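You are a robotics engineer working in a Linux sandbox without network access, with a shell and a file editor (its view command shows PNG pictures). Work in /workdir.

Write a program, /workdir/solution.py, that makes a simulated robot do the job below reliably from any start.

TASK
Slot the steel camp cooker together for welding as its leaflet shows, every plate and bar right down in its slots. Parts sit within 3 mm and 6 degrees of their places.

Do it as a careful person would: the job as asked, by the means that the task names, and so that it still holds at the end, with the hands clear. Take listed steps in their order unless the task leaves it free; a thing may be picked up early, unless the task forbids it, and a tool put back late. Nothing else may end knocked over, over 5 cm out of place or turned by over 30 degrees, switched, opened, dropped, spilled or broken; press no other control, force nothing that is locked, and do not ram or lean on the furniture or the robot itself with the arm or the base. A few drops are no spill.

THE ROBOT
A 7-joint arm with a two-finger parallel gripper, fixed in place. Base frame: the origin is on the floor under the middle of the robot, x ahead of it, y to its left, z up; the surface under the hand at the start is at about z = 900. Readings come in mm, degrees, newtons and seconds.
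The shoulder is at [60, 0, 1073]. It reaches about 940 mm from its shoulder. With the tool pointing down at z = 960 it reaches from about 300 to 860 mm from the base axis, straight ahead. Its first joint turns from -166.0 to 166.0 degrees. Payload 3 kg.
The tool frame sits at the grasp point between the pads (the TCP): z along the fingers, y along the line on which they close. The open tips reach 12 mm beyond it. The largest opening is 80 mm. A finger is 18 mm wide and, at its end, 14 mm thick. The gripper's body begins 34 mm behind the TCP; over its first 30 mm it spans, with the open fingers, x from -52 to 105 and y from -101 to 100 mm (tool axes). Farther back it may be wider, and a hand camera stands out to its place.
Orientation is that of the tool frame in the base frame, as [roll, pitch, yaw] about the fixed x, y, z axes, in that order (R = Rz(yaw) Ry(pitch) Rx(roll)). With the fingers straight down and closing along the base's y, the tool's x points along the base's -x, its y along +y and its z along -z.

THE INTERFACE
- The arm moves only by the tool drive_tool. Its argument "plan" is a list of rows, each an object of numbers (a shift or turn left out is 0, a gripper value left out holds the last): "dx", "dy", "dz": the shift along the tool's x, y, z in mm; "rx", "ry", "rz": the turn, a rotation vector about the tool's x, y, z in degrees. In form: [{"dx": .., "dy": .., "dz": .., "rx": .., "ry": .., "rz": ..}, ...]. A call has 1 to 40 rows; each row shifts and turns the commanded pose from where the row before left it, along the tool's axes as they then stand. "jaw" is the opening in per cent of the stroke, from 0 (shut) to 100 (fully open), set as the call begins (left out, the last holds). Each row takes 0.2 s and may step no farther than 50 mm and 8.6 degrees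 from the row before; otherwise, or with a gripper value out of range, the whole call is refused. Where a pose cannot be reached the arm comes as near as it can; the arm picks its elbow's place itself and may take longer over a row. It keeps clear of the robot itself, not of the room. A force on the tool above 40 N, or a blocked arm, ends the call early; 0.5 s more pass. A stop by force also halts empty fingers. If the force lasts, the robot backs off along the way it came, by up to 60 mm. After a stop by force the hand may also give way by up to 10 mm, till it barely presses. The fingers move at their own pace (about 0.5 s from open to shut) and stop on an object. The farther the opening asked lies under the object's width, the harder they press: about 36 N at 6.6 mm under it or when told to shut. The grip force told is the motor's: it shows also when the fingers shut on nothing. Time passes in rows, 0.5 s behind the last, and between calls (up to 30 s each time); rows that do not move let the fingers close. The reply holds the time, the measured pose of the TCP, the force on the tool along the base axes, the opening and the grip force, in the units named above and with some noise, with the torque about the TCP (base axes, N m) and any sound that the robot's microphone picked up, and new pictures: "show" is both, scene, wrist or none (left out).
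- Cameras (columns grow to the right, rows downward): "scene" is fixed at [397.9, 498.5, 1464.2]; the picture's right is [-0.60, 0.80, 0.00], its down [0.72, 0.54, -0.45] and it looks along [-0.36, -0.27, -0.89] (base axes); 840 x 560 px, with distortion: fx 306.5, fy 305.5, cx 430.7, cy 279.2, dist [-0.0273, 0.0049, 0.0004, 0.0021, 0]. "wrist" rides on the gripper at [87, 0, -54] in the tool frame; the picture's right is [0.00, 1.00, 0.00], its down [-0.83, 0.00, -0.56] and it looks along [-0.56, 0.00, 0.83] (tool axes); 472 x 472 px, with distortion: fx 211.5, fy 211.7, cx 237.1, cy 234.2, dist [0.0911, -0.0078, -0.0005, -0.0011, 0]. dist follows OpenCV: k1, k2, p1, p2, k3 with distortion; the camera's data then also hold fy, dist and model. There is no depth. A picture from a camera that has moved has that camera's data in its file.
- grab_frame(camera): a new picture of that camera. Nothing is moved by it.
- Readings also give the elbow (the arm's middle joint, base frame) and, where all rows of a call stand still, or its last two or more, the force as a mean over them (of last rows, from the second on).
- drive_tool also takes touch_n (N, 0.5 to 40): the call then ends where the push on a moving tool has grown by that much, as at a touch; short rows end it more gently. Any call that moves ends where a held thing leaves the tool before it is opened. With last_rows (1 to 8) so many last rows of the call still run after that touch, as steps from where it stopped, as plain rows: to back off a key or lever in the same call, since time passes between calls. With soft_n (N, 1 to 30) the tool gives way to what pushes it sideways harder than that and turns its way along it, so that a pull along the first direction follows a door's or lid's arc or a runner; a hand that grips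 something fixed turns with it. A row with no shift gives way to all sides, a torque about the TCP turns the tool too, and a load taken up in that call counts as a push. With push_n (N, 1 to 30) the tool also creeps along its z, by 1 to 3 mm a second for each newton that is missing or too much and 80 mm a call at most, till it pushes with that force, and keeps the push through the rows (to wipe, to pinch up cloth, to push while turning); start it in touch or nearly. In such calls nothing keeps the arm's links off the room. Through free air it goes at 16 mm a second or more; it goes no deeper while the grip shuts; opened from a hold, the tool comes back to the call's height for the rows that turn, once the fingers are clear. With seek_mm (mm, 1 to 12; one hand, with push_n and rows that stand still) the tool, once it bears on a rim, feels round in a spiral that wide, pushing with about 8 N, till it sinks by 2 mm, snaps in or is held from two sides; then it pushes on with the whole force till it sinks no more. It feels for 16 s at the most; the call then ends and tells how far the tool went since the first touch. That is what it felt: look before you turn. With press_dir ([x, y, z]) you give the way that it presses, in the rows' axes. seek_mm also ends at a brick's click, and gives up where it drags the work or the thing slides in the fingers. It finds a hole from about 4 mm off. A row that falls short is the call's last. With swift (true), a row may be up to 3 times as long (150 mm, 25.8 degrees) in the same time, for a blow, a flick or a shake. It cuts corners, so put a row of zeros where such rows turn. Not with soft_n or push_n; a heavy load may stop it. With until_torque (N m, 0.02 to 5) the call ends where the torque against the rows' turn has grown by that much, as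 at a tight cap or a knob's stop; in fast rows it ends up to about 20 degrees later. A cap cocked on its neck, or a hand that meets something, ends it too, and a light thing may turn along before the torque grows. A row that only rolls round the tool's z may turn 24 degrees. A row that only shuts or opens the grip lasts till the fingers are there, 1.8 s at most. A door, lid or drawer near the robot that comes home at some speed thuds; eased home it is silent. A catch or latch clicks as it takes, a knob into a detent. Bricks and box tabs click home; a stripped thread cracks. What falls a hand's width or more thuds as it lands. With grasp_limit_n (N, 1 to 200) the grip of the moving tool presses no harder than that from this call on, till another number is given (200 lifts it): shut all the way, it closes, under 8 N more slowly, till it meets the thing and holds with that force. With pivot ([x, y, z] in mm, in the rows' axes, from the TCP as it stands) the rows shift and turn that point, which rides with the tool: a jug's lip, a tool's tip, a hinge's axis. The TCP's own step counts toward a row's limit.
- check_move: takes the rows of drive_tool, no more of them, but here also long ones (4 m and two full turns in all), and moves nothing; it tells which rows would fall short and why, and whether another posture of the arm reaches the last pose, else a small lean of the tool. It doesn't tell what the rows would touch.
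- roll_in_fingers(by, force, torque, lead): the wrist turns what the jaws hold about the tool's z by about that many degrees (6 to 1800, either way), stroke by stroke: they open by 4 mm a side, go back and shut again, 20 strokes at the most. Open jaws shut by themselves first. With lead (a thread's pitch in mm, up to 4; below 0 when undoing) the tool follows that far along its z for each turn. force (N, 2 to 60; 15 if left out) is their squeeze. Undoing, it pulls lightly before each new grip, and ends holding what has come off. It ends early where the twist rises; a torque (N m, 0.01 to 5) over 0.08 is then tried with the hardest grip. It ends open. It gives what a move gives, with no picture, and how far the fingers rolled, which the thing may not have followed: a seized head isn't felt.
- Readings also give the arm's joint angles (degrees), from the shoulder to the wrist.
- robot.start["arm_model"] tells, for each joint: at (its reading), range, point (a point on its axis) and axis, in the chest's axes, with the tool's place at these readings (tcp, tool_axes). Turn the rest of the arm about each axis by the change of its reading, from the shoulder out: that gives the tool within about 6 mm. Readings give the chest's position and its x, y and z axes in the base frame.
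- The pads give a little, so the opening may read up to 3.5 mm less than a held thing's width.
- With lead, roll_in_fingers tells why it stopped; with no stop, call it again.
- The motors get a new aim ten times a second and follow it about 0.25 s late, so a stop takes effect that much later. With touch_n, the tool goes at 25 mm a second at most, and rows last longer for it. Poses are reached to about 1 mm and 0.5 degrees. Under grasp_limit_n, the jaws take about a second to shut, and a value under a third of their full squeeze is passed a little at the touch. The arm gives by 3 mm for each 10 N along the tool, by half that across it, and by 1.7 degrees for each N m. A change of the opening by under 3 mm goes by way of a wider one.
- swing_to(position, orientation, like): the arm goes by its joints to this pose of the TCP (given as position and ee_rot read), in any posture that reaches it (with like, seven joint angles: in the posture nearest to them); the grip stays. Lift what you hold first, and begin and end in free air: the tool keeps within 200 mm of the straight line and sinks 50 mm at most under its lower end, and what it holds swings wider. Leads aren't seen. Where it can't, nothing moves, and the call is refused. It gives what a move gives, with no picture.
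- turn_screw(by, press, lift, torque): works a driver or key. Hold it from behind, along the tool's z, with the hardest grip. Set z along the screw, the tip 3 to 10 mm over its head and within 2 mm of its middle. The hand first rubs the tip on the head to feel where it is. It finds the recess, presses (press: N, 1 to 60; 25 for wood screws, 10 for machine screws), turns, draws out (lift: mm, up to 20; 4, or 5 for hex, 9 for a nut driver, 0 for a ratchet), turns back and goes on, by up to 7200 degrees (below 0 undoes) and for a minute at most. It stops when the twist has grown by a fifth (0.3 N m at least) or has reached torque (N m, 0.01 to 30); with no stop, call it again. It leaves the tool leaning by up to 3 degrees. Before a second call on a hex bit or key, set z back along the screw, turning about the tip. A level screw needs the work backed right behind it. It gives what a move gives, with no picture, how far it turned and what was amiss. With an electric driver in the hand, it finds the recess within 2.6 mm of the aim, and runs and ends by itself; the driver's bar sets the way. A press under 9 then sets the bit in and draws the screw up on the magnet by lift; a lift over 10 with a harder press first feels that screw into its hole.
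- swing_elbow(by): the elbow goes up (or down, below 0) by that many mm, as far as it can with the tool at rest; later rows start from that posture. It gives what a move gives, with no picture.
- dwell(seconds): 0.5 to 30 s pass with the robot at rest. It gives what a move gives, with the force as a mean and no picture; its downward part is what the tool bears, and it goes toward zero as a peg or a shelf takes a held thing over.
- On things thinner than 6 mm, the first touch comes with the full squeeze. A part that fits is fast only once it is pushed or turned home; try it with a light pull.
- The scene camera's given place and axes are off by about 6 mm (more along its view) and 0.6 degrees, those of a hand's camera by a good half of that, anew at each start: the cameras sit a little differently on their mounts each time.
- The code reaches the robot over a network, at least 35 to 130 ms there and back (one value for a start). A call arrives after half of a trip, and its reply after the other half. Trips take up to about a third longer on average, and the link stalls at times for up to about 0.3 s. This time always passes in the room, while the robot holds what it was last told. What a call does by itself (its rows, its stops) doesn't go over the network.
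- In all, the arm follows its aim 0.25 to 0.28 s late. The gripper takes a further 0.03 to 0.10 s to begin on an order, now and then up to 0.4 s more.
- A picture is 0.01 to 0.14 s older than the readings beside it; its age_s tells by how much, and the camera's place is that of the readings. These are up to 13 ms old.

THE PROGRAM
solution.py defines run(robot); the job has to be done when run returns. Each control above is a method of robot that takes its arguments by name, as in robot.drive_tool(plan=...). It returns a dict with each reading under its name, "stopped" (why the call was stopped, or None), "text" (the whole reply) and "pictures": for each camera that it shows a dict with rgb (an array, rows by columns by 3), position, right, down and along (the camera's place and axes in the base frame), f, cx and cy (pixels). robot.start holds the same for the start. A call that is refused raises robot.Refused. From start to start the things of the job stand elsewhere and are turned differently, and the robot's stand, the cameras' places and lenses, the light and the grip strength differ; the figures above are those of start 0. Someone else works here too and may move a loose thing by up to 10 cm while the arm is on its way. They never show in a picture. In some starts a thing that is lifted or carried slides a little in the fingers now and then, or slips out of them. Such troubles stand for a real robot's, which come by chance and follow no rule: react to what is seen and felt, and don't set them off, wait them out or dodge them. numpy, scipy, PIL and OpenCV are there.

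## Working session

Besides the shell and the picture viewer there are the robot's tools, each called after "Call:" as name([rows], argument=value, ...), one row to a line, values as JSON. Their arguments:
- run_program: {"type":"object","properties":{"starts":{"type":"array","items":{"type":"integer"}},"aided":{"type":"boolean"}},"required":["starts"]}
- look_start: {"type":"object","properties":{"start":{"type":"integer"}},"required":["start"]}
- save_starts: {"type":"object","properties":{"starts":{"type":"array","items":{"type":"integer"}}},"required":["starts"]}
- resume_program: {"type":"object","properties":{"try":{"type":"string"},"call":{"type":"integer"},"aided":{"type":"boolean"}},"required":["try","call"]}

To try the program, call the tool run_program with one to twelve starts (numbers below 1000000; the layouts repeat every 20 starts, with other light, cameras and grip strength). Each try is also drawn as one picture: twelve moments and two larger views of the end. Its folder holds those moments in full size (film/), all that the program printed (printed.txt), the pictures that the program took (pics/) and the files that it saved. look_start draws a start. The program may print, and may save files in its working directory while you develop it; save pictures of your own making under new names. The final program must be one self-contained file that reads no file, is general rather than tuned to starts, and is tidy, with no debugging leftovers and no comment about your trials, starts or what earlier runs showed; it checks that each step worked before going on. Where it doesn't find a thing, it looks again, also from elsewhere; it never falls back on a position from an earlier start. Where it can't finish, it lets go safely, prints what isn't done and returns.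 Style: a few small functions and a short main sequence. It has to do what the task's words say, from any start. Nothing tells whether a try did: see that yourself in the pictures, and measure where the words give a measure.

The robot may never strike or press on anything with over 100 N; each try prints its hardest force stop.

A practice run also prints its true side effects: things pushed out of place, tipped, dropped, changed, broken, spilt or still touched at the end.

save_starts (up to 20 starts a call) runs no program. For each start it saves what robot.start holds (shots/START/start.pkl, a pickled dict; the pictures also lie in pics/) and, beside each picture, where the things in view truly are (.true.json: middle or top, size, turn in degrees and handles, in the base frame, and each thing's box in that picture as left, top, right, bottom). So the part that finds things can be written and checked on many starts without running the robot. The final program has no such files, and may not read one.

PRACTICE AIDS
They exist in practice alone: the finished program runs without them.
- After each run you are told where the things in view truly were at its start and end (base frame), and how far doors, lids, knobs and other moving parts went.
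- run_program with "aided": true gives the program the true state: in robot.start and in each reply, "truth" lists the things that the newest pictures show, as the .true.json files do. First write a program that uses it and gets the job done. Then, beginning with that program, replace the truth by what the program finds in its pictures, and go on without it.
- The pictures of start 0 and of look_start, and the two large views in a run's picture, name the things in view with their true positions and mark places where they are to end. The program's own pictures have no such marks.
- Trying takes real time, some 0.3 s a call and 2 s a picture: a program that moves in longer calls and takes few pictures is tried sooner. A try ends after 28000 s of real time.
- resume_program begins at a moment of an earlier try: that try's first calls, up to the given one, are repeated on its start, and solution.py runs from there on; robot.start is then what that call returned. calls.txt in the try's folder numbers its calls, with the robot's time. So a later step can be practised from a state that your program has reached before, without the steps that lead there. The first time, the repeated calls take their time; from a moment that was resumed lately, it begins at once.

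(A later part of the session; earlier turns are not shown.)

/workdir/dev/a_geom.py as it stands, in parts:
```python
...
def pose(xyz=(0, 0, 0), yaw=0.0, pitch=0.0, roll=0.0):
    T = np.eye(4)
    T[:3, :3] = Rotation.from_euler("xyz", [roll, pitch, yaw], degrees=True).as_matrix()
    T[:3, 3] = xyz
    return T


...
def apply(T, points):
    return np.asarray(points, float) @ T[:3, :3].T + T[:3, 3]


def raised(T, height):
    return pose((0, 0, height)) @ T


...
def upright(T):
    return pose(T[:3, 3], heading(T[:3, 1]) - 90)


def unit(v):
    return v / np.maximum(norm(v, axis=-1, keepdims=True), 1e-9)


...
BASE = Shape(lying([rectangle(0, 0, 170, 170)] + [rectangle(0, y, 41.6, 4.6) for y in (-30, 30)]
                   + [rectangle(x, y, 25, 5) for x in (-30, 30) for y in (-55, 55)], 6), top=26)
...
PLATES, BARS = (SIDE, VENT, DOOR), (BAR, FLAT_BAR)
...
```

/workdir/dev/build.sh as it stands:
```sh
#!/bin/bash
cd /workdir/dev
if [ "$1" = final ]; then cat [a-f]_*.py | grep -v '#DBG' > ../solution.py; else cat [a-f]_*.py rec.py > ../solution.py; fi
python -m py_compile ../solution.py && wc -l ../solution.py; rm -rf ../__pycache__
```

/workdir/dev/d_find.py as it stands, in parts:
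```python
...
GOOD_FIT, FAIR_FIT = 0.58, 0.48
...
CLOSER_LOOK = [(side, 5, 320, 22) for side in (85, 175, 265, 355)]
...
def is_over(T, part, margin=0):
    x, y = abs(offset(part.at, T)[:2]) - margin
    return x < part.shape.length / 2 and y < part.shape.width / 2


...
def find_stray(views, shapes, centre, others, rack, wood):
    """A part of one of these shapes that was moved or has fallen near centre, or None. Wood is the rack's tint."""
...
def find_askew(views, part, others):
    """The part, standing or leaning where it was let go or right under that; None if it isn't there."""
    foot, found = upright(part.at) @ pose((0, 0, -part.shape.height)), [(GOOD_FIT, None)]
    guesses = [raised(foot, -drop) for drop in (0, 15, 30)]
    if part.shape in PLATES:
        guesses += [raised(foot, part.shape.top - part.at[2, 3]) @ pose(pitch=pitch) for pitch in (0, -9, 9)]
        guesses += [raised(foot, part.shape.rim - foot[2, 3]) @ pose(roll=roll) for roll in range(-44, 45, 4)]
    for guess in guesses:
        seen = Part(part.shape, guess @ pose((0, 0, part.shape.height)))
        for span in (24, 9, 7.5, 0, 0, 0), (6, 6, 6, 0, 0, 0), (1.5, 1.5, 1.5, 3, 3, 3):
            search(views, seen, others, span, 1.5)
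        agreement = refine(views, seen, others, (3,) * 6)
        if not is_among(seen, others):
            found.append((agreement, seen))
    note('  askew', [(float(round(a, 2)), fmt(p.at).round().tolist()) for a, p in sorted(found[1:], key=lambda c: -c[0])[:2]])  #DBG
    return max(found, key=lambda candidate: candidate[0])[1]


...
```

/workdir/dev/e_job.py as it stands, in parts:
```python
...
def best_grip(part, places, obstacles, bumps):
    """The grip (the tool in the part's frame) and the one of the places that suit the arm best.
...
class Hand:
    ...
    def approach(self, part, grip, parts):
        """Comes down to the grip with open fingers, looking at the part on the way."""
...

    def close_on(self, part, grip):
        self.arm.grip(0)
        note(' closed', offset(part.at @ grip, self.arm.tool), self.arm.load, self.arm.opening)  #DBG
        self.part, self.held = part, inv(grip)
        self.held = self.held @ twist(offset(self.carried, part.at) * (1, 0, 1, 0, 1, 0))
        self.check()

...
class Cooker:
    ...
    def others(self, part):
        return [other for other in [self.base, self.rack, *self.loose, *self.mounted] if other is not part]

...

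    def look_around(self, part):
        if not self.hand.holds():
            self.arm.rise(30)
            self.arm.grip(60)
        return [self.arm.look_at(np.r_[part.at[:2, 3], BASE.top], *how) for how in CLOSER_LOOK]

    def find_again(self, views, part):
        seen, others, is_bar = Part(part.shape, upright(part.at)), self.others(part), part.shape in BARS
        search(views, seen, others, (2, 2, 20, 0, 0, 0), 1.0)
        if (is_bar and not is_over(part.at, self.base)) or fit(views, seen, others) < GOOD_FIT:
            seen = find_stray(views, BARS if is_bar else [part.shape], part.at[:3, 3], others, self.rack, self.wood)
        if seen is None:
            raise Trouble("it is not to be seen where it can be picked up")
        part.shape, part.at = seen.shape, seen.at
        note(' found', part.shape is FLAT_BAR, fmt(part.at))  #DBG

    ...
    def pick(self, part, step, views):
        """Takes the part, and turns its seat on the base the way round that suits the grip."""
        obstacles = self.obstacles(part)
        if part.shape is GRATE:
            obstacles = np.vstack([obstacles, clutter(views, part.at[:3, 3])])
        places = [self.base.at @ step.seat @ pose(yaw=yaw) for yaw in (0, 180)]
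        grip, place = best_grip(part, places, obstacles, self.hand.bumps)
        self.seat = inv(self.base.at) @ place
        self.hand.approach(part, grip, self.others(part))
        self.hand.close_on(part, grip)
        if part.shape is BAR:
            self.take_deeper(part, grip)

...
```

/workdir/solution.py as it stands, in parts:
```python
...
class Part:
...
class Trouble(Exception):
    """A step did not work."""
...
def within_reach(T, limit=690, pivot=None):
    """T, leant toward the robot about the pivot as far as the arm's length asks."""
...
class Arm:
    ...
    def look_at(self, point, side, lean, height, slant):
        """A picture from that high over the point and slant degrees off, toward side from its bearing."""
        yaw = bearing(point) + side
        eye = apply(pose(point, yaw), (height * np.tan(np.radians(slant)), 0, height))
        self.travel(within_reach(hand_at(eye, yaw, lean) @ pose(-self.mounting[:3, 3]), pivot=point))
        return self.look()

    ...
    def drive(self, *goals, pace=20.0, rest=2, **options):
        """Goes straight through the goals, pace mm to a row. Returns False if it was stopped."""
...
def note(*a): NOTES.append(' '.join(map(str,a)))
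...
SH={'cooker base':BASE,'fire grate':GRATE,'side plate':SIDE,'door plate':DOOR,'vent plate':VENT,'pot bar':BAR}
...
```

```bash
cd /workdir/dev; python - <<'EOF'
s=open('e_job.py').read()
a=s.index("        seen, others, is_bar"); b=s.index("        if seen is None:\n            raise Trouble(\"it is not to be seen")
s=s[:a]+'''        others, shapes, seen = self.others(part), BARS if part.shape in BARS else [part.shape], None
        if shapes is not BARS or is_over(part.at, self.base):
            seen = find_askew(views, part, others)
        seen = seen or find_stray(views, shapes, part.at[:3, 3], others, self.rack, self.wood)
'''+s[b:]
s=s.replace('''    def close_on(self, part, grip):''','''    def set_upright(self, plate, grip, parts):
        """Hooks a finger behind the top of a leaning plate, swings it up on its foot and ends at the grip."""
        lean, height, shallow = roll_of(plate.at), plate.shape.height, 6 - grip[2, 3]
        self.approach(plate, pose(roll=-lean) @ pose((0, 6 * np.sign(lean), shallow)) @ grip, parts)
        foot, path = plate.at @ pose((0, 0, -height)) @ pose(roll=-lean), []
        for share in np.linspace(1, 0, 11):
            top = apply(pose(roll=share * lean), (0, 0, height))
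            path.append(foot @ pose(top + (0, 7.5 * np.sign(lean), shallow * min(1, 1.4 * share))) @ grip)
        path.append(foot @ pose((0, 0, height)) @ grip)
        plate.at = foot @ pose((0, 0, height))
        if not self.arm.drive(*[within_reach(T, 712) for T in path], pace=2.5, touch_n=15):
            raise Trouble("it could not be set upright")

    def close_on(self, part, grip):''')
s=s.replace('''        grip, place = best_grip(part, places, obstacles, self.hand.bumps)
        self.seat = inv(self.base.at) @ place
        self.hand.approach(part, grip, self.others(part))
''','''        lean = roll_of(part.at)
        grip, place = best_grip(Part(part.shape, part.at @ pose(roll=-lean)), places, obstacles, self.hand.bumps)
        self.seat = inv(self.base.at) @ place
        if part.shape in PLATES and abs(lean) > 4:
            self.hand.set_upright(part, grip, self.others(part))
        else:
            self.hand.approach(part, grip, self.others(part))
''')
s=s.replace('''        return [self.arm.look_at(np.r_[part.at[:2, 3], BASE.top], *how) for how in CLOSER_LOOK]
''','''        elsewhere = max(0, part.failures - 1) % 3 * np.array([14, 0, -40, 6])
        return [self.arm.look_at(np.r_[part.at[:2, 3], BASE.top], *(how + elsewhere)) for how in CLOSER_LOOK]
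''').replace('''    def look_around(self, part):
''','''    def look_around(self, part):
        """Four pictures of the part's place, from other points after each failure."""
''')
open('e_job.py','w').write(s)
s=open('a_geom.py').read()
s=s.replace('''def unit(v):''','''def roll_of(T):
    return np.degrees(np.arcsin(T[2, 1]))


def unit(v):''')
open('a_geom.py','w').write(s)
s=open('d_find.py').read()
s=s.replace('''    foot, found = upright(part.at) @ pose((0, 0, -part.shape.height)), [(GOOD_FIT, None)]
    guesses = [raised(foot, -drop) for drop in (0, 15, 30)]
    if part.shape in PLATES:
        guesses += [raised(foot, part.shape.top - part.at[2, 3]) @ pose(pitch=pitch) for pitch in (0, -9, 9)]
        guesses += [raised(foot, part.shape.rim - foot[2, 3]) @ pose(roll=roll) for roll in range(-44, 45, 4)]
    for guess in guesses:
        seen = Part(part.shape, guess @ pose((0, 0, part.shape.height)))
''','''    shape, found = part.shape, [(GOOD_FIT, None)]
    foot = upright(part.at @ pose((0, 0, -shape.height)))
    guesses = [raised(foot, -drop) for drop in (0, 15, 30)]
    if shape in PLATES:
        guesses += [foot @ pose((0, 0, shape.rim - shape.sunk - foot[2, 3]), pitch=pitch) for pitch in (0, -9, 9)]
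        guesses += [foot @ pose((0, 0, shape.rim - foot[2, 3]), roll=roll) for roll in range(-44, 45, 4)]
    for guess in guesses:
        seen = Part(shape, guess @ pose((0, 0, shape.height)))
''')
open('d_find.py','w').write(s)
EOF
cat > x_plate.py <<'EOF'

# harness: opens the fingers during the lift, to practise the recovery
_travel, _mount, _fa = Arm.travel, Cooker.mount, Cooker.find_again
DROPS = [0]; RNG = [None]
def travel(self, goal, load=0.0):
    if RNG[0] is None: RNG[0] = np.random.default_rng(int(abs(self.mounting[0, 3]) * 1000) + SEED)
    if load and DROPS[0] > 0:
        DROPS[0] -= 1; h = RNG[0].uniform(0, HMAX)
        self.drive(within_reach(raised(self.aim, h), 705), rest=0)
        self.grip(self.opening + 3.5); self.grip(0); note('DROP', round(h)); print('DROP', round(h))
        raise Trouble('dropped')
    return _travel(self, goal, load)
def mount(self, step):
    DROPS[0] = NDROP.get(step.name.split()[0] + step.name.split()[-1], 0)
    return _mount(self, step)
def find_again(self, views, part):
    tr = [t for r in self.arm.robot.log[-16:] for t in r[2].get('truth') or [] if SH.get(t['name']) is part.shape and r[2]['pictures']]
    t = min(tr, key=lambda t: norm((t['centre'] - part.at[:3, 3])[:2])) if tr else {}
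    note(' TRUE', len(self.arm.robot.log), t)
    if part.failures: print('  true', t.get('centre'), t.get('tilt'))
    return _fa(self, views, part)
Arm.travel, Cooker.mount, Cooker.find_again = travel, mount, find_again
STEPS = STEPS[:5]
EOF
./build.sh; (cat x_plate.py; echo "SEED,HMAX,NDROP=0,110,dict(firstplate=2,secondplate=1,ventplate=1,doorplate=1)") >> ../solution.py
```

```text
1124 ../solution.py
```

Call:
run_program(starts=[40,41,53,28], aided=true)

```text
start 40: the program ran to its end; ended at 600 s after 319 calls; force stops 0; side effects: none; picture: runs/018_start40/film.png
truly, at the start (base frame, mm): cooker base middle [438.0, 383.0, 913.0], turned 128.0 degrees; fire grate middle [424.0, 135.0, 915.0], turned -143.0 degrees; side plate middle [196.0, 408.0, 960.0], turned -45.0 degrees; side plate middle [238.0, 450.0, 960.0], turned -45.0 degrees; door plate middle [281.0, 493.0, 954.0], turned -45.0 degrees; vent plate middle [323.0, 535.0, 954.0], turned -45.0 degrees; pot bar middle [532.0, 192.0, 919.0], turned -45.0 degrees; pot bar middle [567.0, 228.0, 919.0], turned -45.0 degrees; pot bar middle [603.0, 263.0, 919.0], turned -45.0 degrees; cooker leaflet middle [665.0, 606.0, 1220.0], turned -46.0 degrees
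truly, at the end (base frame, mm): cooker base middle [438.0, 383.0, 913.0], turned 128.0 degrees; fire grate middle [437.0, 382.0, 934.0], turned 128.0 degrees; side plate middle [125.0, 363.0, 902.0], turned -53.0 degrees; side plate middle [231.0, 460.0, 966.0], turned -45.0 degrees; door plate middle [282.0, 494.0, 954.0], turned -45.0 degrees; vent plate middle [323.0, 535.0, 954.0], turned -45.0 degrees; pot bar middle [532.0, 192.0, 919.0], turned -45.0 degrees; pot bar middle [567.0, 228.0, 919.0], turned -45.0 degrees; pot bar middle [603.0, 263.0, 919.0], turned -45.0 degrees
truly, parts that move: left workbench drawer slides from 0 (shut) to 415 (open) mm: 0 at the start, 0 to 0 on the way, 0 at the end
DROP 84
first side plate: dropped
  true [238.0, 450.0, 960.0] 0
first side plate: it is not to be seen where it can be picked up
DROP 58
first side plate: dropped
  true [247.0, 491.0, 975.0] 40
first side plate: it met something over its slots
first side plate: it met something over its slots
first side plate: it met something over its slots
first side plate: it met something over its slots
first side plate: it met something over its slots
Stopped because the first side plate could not be put in. Not done: first side plate, second side plate, vent plate, door plate.

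start 41: the program ran to its end; ended at 661 s after 320 calls; force stops 0; side effects: none; picture: runs/018_start41/film.png
truly, at the start (base frame, mm): cooker base middle [396.0, 414.0, 913.0], turned 53.0 degrees; fire grate middle [641.0, 188.0, 915.0], turned 121.0 degrees; side plate middle [267.0, 549.0, 960.0], turned -45.0 degrees; side plate middle [309.0, 592.0, 960.0], turned -45.0 degrees; door plate middle [352.0, 634.0, 954.0], turned -45.0 degrees; vent plate middle [394.0, 677.0, 954.0], turned -45.0 degrees; pot bar middle [603.0, 334.0, 919.0], turned -45.0 degrees; pot bar middle [638.0, 369.0, 919.0], turned -45.0 degrees; pot bar middle [673.0, 404.0, 919.0], turned -45.0 degrees
truly, at the end (base frame, mm): cooker base middle [396.0, 414.0, 913.0], turned 53.0 degrees; fire grate middle [395.0, 414.0, 934.0], turned -127.0 degrees; side plate middle [220.0, 503.0, 920.0], turned -45.0 degrees; side plate middle [428.0, 458.0, 971.0], turned -37.0 degrees; door plate middle [352.0, 634.0, 954.0], turned -45.0 degrees; vent plate middle [394.0, 677.0, 954.0], turned -45.0 degrees; pot bar middle [603.0, 334.0, 919.0], turned -45.0 degrees; pot bar middle [638.0, 369.0, 919.0], turned -45.0 degrees
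DROP 10
first side plate: dropped
  true [267.0, 549.0, 960.0] 0
DROP 45
first side plate: dropped
  true [309.0, 592.0, 960.0] 0
first side plate: it is not to be seen where it can be picked up
  true [220.0, 503.0, 920.0] 109
second side plate: it is not to be seen where it can be picked up
  true [220.0, 503.0, 920.0] 109
second side plate: it is not to be seen where it can be picked up
  true [220.0, 503.0, 920.0] 109
second side plate: it is not to be seen where it can be picked up
  true [220.0, 503.0, 920.0] 109
second side plate: it is not to be seen where it can be picked up
  true [220.0, 503.0, 920.0] 109
second side plate: it is not to be seen where it can be picked up
  true [220.0, 503.0, 920.0] 109
second side plate: it is not to be seen where it can be picked up
  true [220.0, 503.0, 920.0] 109
second side plate: it is not to be seen where it can be picked up
  true [220.0, 503.0, 920.0] 109
second side plate: it is not to be seen where it can be picked up
Stopped because the second side plate could not be put in. Not done: second side plate, vent plate, door plate.

start 53: the program ran to its end; ended at 956 s after 469 calls; force stops 0; side effects: none; picture: runs/018_start53/film.png
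truly, at the start (base frame, mm): cooker base middle [534.0, -98.0, 913.0], turned -83.0 degrees; fire grate middle [740.0, -58.0, 915.0], turned -111.0 degrees; side plate middle [477.0, 100.0, 960.0], turned -90.0 degrees; side plate middle [537.0, 100.0, 960.0], turned -90.0 degrees; door plate middle [597.0, 100.0, 954.0], turned -90.0 degrees; vent plate middle [657.0, 100.0, 954.0], turned -90.0 degrees; pot bar middle [562.0, -290.0, 919.0], turned -90.0 degrees; pot bar middle [612.0, -290.0, 919.0], turned -90.0 degrees; pot bar middle [662.0, -290.0, 919.0], turned -90.0 degrees
truly, at the end (base frame, mm): cooker base middle [534.0, -98.0, 913.0], turned -83.0 degrees; fire grate middle [534.0, -97.0, 934.0], turned 97.0 degrees; side plate middle [528.0, -43.0, 971.0], turned -173.0 degrees; side plate middle [540.0, -153.0, 971.0], turned -173.0 degrees; door plate middle [535.0, 101.0, 936.0], turned -91.0 degrees; vent plate middle [588.0, -92.0, 976.0], turned -83.0 degrees; pot bar middle [562.0, -290.0, 919.0], turned -90.0 degrees; pot bar middle [612.0, -290.0, 919.0], turned -90.0 degrees; pot bar middle [662.0, -290.0, 919.0], turned -90.0 degrees; cooker leaflet middle [944.0, -95.0, 1220.0], turned -90.0 degrees
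DROP 12
first side plate: dropped
  true [477.0, 101.0, 960.0] 0
DROP 60
first side plate: dropped
  true [477.0, 100.0, 966.0] 10
DROP 30
second side plate: dropped
  true [535.0, 98.0, 966.0] 10
DROP 69
vent plate: dropped
  true [621.0, 101.0, 974.0] 38
vent plate: it is not in the fingers
  true [626.0, 102.0, 971.0] 40
DROP 110
door plate: dropped
  true [535.0, 101.0, 936.0] 90
door plate: it is not to be seen where it can be picked up
  true [535.0, 101.0, 936.0] 90
door plate: it is not to be seen where it can be picked up
  true [535.0, 101.0, 936.0] 90
door plate: it is not to be seen where it can be picked up
  true [535.0, 101.0, 936.0] 90
door plate: it is not to be seen where it can be picked up
  true [535.0, 101.0, 936.0] 90
door plate: it is not to be seen where it can be picked up
  true [535.0, 101.0, 936.0] 90
door plate: it is not to be seen where it can be picked up
  true [535.0, 101.0, 936.0] 90
door plate: it is not to be seen where it can be picked up
Stopped because the door plate could not be put in. Not done: door plate.

start 28: the program ran to its end; ended at 685 s after 321 calls; force stops 0; side effects: none; picture: runs/018_start28/film.png
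truly, at the start (base frame, mm): cooker base middle [524.0, 536.0, 913.0], turned 41.0 degrees; fire grate middle [413.0, 431.0, 915.0], turned 50.0 degrees; side plate middle [302.0, 585.0, 960.0], turned -45.0 degrees; side plate middle [344.0, 627.0, 960.0], turned -45.0 degrees; door plate middle [387.0, 670.0, 954.0], turned -45.0 degrees; vent plate middle [429.0, 712.0, 954.0], turned -45.0 degrees; pot bar middle [638.0, 369.0, 919.0], turned -45.0 degrees; pot bar middle [673.0, 404.0, 919.0], turned -45.0 degrees; pot bar middle [709.0, 440.0, 919.0], turned -45.0 degrees
truly, at the end (base frame, mm): cooker base middle [524.0, 536.0, 913.0], turned 41.0 degrees; fire grate middle [524.0, 535.0, 934.0], turned -139.0 degrees; side plate middle [207.0, 549.0, 902.0], turned -28.0 degrees; side plate middle [483.0, 499.0, 971.0], turned -48.0 degrees; door plate middle [387.0, 670.0, 954.0], turned -45.0 degrees; vent plate middle [429.0, 712.0, 954.0], turned -45.0 degrees; pot bar middle [638.0, 369.0, 919.0], turned -45.0 degrees; pot bar middle [673.0, 404.0, 919.0], turned -45.0 degrees
DROP 22
first side plate: dropped
  true [302.0, 585.0, 960.0] 0
DROP 78
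first side plate: dropped
  true [344.0, 627.0, 960.0] 0
first side plate: it is not to be seen where it can be picked up
  true [207.0, 549.0, 902.0] 90
second side plate: it is not to be seen where it can be picked up
  true [207.0, 549.0, 902.0] 90
second side plate: it is not to be seen where it can be picked up
  true [207.0, 549.0, 902.0] 90
second side plate: it is not to be seen where it can be picked up
  true [207.0, 549.0, 902.0] 90
second side plate: it is not to be seen where it can be picked up
  true [207.0, 549.0, 902.0] 90
second side plate: it is not to be seen where it can be picked up
  true [207.0, 549.0, 902.0] 90
second side plate: it is not to be seen where it can be picked up
  true [207.0, 549.0, 902.0] 90
second side plate: it is not to be seen where it can be picked up
  true [207.0, 549.0, 902.0] 90
second side plate: it is not to be seen where it can be picked up
Stopped because the second side plate could not be put in. Not done: second side plate, vent plate, door plate.
```

```bash
cd /workdir; ls; ls dev; cat dev/build.sh; wc -l dev/[a-e]_*.py; cat runs/018_start40/notes.txt | cut -c1-200 | head -100
```

```text
dev
dev_bak1
dev_bak2
pics
runs
shots
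solution.py
start0
a_geom.py
b_vis.py
build.sh
c_arm.py
d_find.py
e_job.py
mv.py
rec.py
show.py
t1.py
t10.py
t11.py
t12.py
t13.py
t14.py
t15.py
t16.py
t17.py
t18.py
t2.py
t20.py
t21.py
t22.py
t23.py
t24.py
t25.py
t26.py
t27.py
t28.py
t29.py
t3.py
t30.py
t31.py
t32.py
t33.py
t34.py
t4.py
t5.py
t6.py
t7.py
t8.py
t9.py
util.py
vis.py
x_drop.py
x_flat.py
x_plate.py
#!/bin/bash
cd /workdir/dev
if [ "$1" = final ]; then cat [a-f]_*.py | grep -v '#DBG' > ../solution.py; else cat [a-f]_*.py rec.py > ../solution.py; fi
python -m py_compile ../solution.py && wc -l ../solution.py; rm -rf ../__pycache__
  164 dev/a_geom.py
  146 dev/b_vis.py
  134 dev/c_arm.py
  210 dev/d_find.py
  440 dev/e_job.py
 1094 total
calib views 7
calib views 7
base [437.53 382.68 924.65   0.    -0.    37.82] 0.89 [ 84.68   1.54 -52.41 -34.33   0.33  90.25]
 row [ 238.29  451.52 1013.96   -0.03    0.09  134.64] 0.86
 row [ 323.76  535.93 1002.96    0.03   -0.04  134.91] 0.9
 row [602.59 261.45 932.2   -0.02   0.06 134.68] 0.93
 row [422.69 135.11 929.64  -0.08   0.32 127.56] 0.78
windows [np.float64(0.29217579244297137), np.float64(0.5621889822673997)]
grate call 38 t 65.8
 TRUE 56 {'name': 'fire grate', 'centre': [424.0, 135.0, 915.0], 'size': [63.0, 96.0, 30.0], 'yaw': -143.0, 'tilt': 0, 'foot_top_z': [900.0, 930.0]}
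  askew [(0.88, [423.0, 135.0, 928.0, -0.0, -0.0, 127.0]), (0.45, [426.0, 125.0, 918.0, 4.0, 1.0, 128.0])]
 found False [423.48 134.87 928.02  -0.3   -0.   127.19]
 plan 52.716213467830855 [ 24.    0.   -6.6 180.   20.    0. ]
 pick fit [423.7  134.89 928.49  -0.28   0.04 127.36] 0.95
 pick fit [423.09 134.76 929.09  -0.23   0.05 127.27] 0.91
 pick fit [423.08 134.68 929.18  -0.28   0.02 127.18] 0.92
 closed [ 0.09 -0.11 -0.28 -0.17  0.21  0.36] [ 0.13  0.23 -0.16 -0.01  0.03  0.03] 62.9
 in hand [-0.03  0.27 -0.59 -0.02 -1.1  -0.01] 0.89 true (array([ 0.34, -0.28,  0.47]), 1) 62.6 74
 base moved [-0.22  0.33  0.   -0.    0.   -0.32] 0.62
  at 2 [ 0.29 -0.03 12.83  0.09  0.31  0.14] [-0.06 -0.13 -1.8   0.03 -0.04  0.01]
  STOP stopped in row 14: the force on the tool changed by as much as [456.7 397.6 941.9 179.9  21.   37.9] [-1.3  -1.4   1.5   0.02 -0.13 -0.02]
  down [ 0.15 -0.05  0.55 -0.09  0.11  0.12] [-1.24 -1.27  3.3 ]
  press [ 0.18  0.59  0.5  -0.09  0.01  0.12] [-0.75  0.1   8.17]
 let go [437.11 382.16 948.21  -0.09  -0.09  38.04] [ 0.23  1.12  2.47 -0.14  0.12  0.03]
 placed [-0.52  0.15  0.64 -0.17  0.12 -0.04] 0.85
first side plate call 83 t 157.9
 plan 0.15241298193425468 [  0.   0. -24. 180.   0. 180.]
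 pick fit [ 196.43  408.05 1014.26    0.13   -0.07  134.63] 0.97
 pick fit [ 196.38  408.08 1014.6     0.11   -0.12  134.72] 0.99
 pick fit [ 196.45  408.23 1014.51    0.06   -0.13  134.69] 0.92
 closed [ 0.47  0.17  0.31 -0.14 -0.17 -0.01] [-0.96 -0.95  0.1  -0.1   0.06  0.03] 4.1
DROP 84
TROUBLE dropped 98
 TRUE 116 {'name': 'side plate', 'centre': [238.0, 450.0, 960.0], 'size': [150.0, 4.0, 111.0], 'yaw': -45.0, 'tilt': 0, 'foot_top_z': [904.0, 1015.0]}
  askew [(0.45, [239.0, 451.0, 1014.0, 34.0, -2.0, 134.0]), (0.37, [239.0, 451.0, 1015.0, 37.0, -4.0, 134.0])]
  stray [(np.float64(0.37), False, [292.0, 472.0, 1012.0, 0.0, -0.0, 135.0]), (np.float64(0.32), False, [279.0, 483.0, 1015.0, -0.0, 0.0, -45.0]), (np.float64(0.3), False, [22.0, 262.0, 1011.0, 0.0, 0
TROUBLE it is not to be seen where it can be picked up 116
 plan 77.20692141270192 [  0.    0.  -21.2 180.   -7.  180. ]
 pick fit [ 238.71  450.13 1014.09   -0.01    0.08  134.67] 0.85
 pick fit [ 238.96  450.25 1014.51    0.01    0.07  134.52] 0.86
 pick fit [ 238.81  450.43 1014.46    0.06    0.05  134.69] 0.88
 closed [-0.18  0.14  0.24 -0.06 -0.25  0.19] [ 0.06 -0.03 -0.09  0.01  0.    0.08] 4.2
DROP 58
TROUBLE dropped 131
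 TRUE 149 {'name': 'side plate', 'centre': [247.0, 491.0, 975.0], 'size': [150.0, 4.0, 111.0], 'yaw': -45.0, 'tilt': 40, 'foot_top_z': [931.0, 1019.0]}
  askew [(0.85, [273.0, 516.0, 1016.0, 40.0, -0.0, 135.0]), (0.84, [273.0, 516.0, 1016.0, 40.0, -0.0, 135.0])]
 found False [ 272.96  515.99 1015.94   40.32   -0.07  134.73]
 plan 0.16088487883843477 [  0.   0. -24. 180.   0. 180.]
 pick fit [ 272.7   515.93 1016.52   40.32   -0.05  134.69] 0.9
 pick fit [ 272.98  516.09 1016.6    40.32   -0.04  134.67] 0.85
 pick fit [ 272.87  515.95 1016.6    40.38   -0.07  134.69] 0.85
 closed [ 0.08 -0.75  0.84  0.15 -0.23 -0.11] [ 0.57  0.56 -0.13  0.1  -0.06  0.04] 4.0
 in hand [  0.08  -0.29 -13.29   0.    -0.02  -0.05] 0.37 true (array([ -6.69,  -0.42, -21.46]), 12) 4.0 169
 base moved [-0.19  0.22 -0.    0.    0.   -0.11] 0.86
  STOP stopped in row 4: the force on the tool changed by as much as  [ 403.5  425.8 1036.7 -179.9    0.2 -142. ] [-1.53  0.53  1.97  0.02  0.04 -0.05]
TROUBLE it met something over its slots 171
 in hand [ 0.01 -0.27 -0.03  0.01 -0.04 -0.05] 0.43 true (array([-6.85,  0.01, -7.64]), 12) 4.0 178
 follow base [ 0.22  0.14  0.    0.   -0.    0.05]
 in hand [ 0.08 -0.24 -0.07  0.   -0.14 -0.04] 0.4 true (array([-6.83, -0.58, -7.91]), 12) 4.0 201
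 base moved [ 0.06 -0.03  0.   -0.   -0.    0.03] 0.88
  STOP stopped in row 3: the force on the tool changed by as much as  [ 403.6  426.8 1040.1 -179.9   -0.2 -142.5] [-0.5  -0.1  -2.7   0.02  0.01  0.01]
TROUBLE it met something over its slots 203
 in hand [ 0.06 -0.28 -0.21  0.01  0.03 -0.05] 0.43 true (array([-7.04,  0.04, -8.15]), 11) 4.0 210
 follow base [ 0.16  0.11  0.    0.   -0.    0.1 ]
 in hand [-0.02 -0.27 -0.    0.01  0.06 -0.05] 0.42 true (array([-7.42,  0.73, -7.15]), 11) 4.0 233
 base moved [-0.13 -0.06  0.    0.   -0.    0.08] 0.88
  STOP stopped in row 5: the force on the tool changed by as much as  [ 402.9  425.8 1036.4 -180.     0.1 -142. ] [ 0.17  0.05  0.78  0.   -0.02  0.03]
TROUBLE it met something over its slots 235
 in hand [-0.01 -0.27 -0.    0.    0.04 -0.05] 0.42 true (array([-7.49, -0.3 , -7.32]), 11) 4.0 242
 follow base [ 0.18  0.14  0.    0.   -0.    0.05]
 in hand [ 0.39 -0.27 -0.56  0.   -0.76 -0.06] 0.42 true (array([-6.67, -0.02, -7.94]), 11) 4.0 265
 base moved [-0.09  0.13  0.    0.   -0.   -0.04] 0.87
  STOP stopped in row 3: the force on the tool changed by as much as  [ 403.5  425.6 1033.6  179.7   -1.  -141.9] [ 1.1   0.5  -2.2  -0.01 -0.01 -0.03]
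TROUBLE it met something over its slots 268
 in hand [ 0.16 -0.27 -0.14  0.    0.05 -0.05] 0.39 true (array([-9.15, -0.17, -7.24]), 10) 4.0 275
 follow base [ 0.24 -0.07  0.   -0.   -0.    0.09]
 in hand [-0.32 -0.28  0.31  0.01  0.83 -0.05] 0.44 true (array([-8.99,  0.22, -6.54]), 10) 4.0 298
 base moved [-0.24  0.01 -0.    0.    0.    0.05] 0.85
  STOP stopped in row 3: the force on the tool changed by as much as  [ 404.   425.3 1039.7  180.     0.2 -142.1] [ 0.8   0.8  -3.2   0.04  0.01  0.02]
TROUBLE it met something over its slots 300
 in hand [ 0.02 -0.3  -0.24  0.    0.13 -0.07] 0.43 true (array([-7.92, -0.26, -6.6 ]), 11) 4.0 307
  at 2 [-0.45 -0.03 35.55 -0.05  0.16 -0.29] [-0.03 -0.01 -4.47  0.04  0.04 -0.01]
  STOP stopped in row 23: the force on the tool changed by as much as [ 222.1  465.5 1042.3 -179.7   -0.1  -45.5] [ 0.2   0.8  -2.3   0.03 -0.01  0.05]
  down [-0.62 -0.85  9.85 -0.35  0.57 -0.19] [0.23 0.81 2.17]
  probe 0 -0.3 [ 0.09 -0.62 10.55  0.15 -0.04 -0.09] [-0.82  2.49  6.52]
  probe 0 -1.0 [ 0.09 -0.65 10.25  0.25  0.16 -0.09] [-0.67  2.11  6.57]
  probe 0 -2.0 [-0.4  -1.54  7.85  0.15 -0.04 -0.19] [-0.53  0.66  2.79]
  STOP stopped in row 8: the force on the tool changed by as much as  [ 224.1  465.8 1036.3  179.7    0.5  -45.5] [-0.9   0.2  -5.    0.04  0.01  0.  ]
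  down [-0.76 -1.45  3.85  0.25 -0.04 -0.19] [-0.87  0.21 -0.53]
  press [-1.22 -1.87  0.95  0.05  0.26 -0.19] [-0.39 -0.33 -0.23]
 let go [ 223.55  465.96 1044.29   -0.     -0.    134.2 ] [-0.93 -1.33 -5.08 -0.09  0.11  0.13]
```

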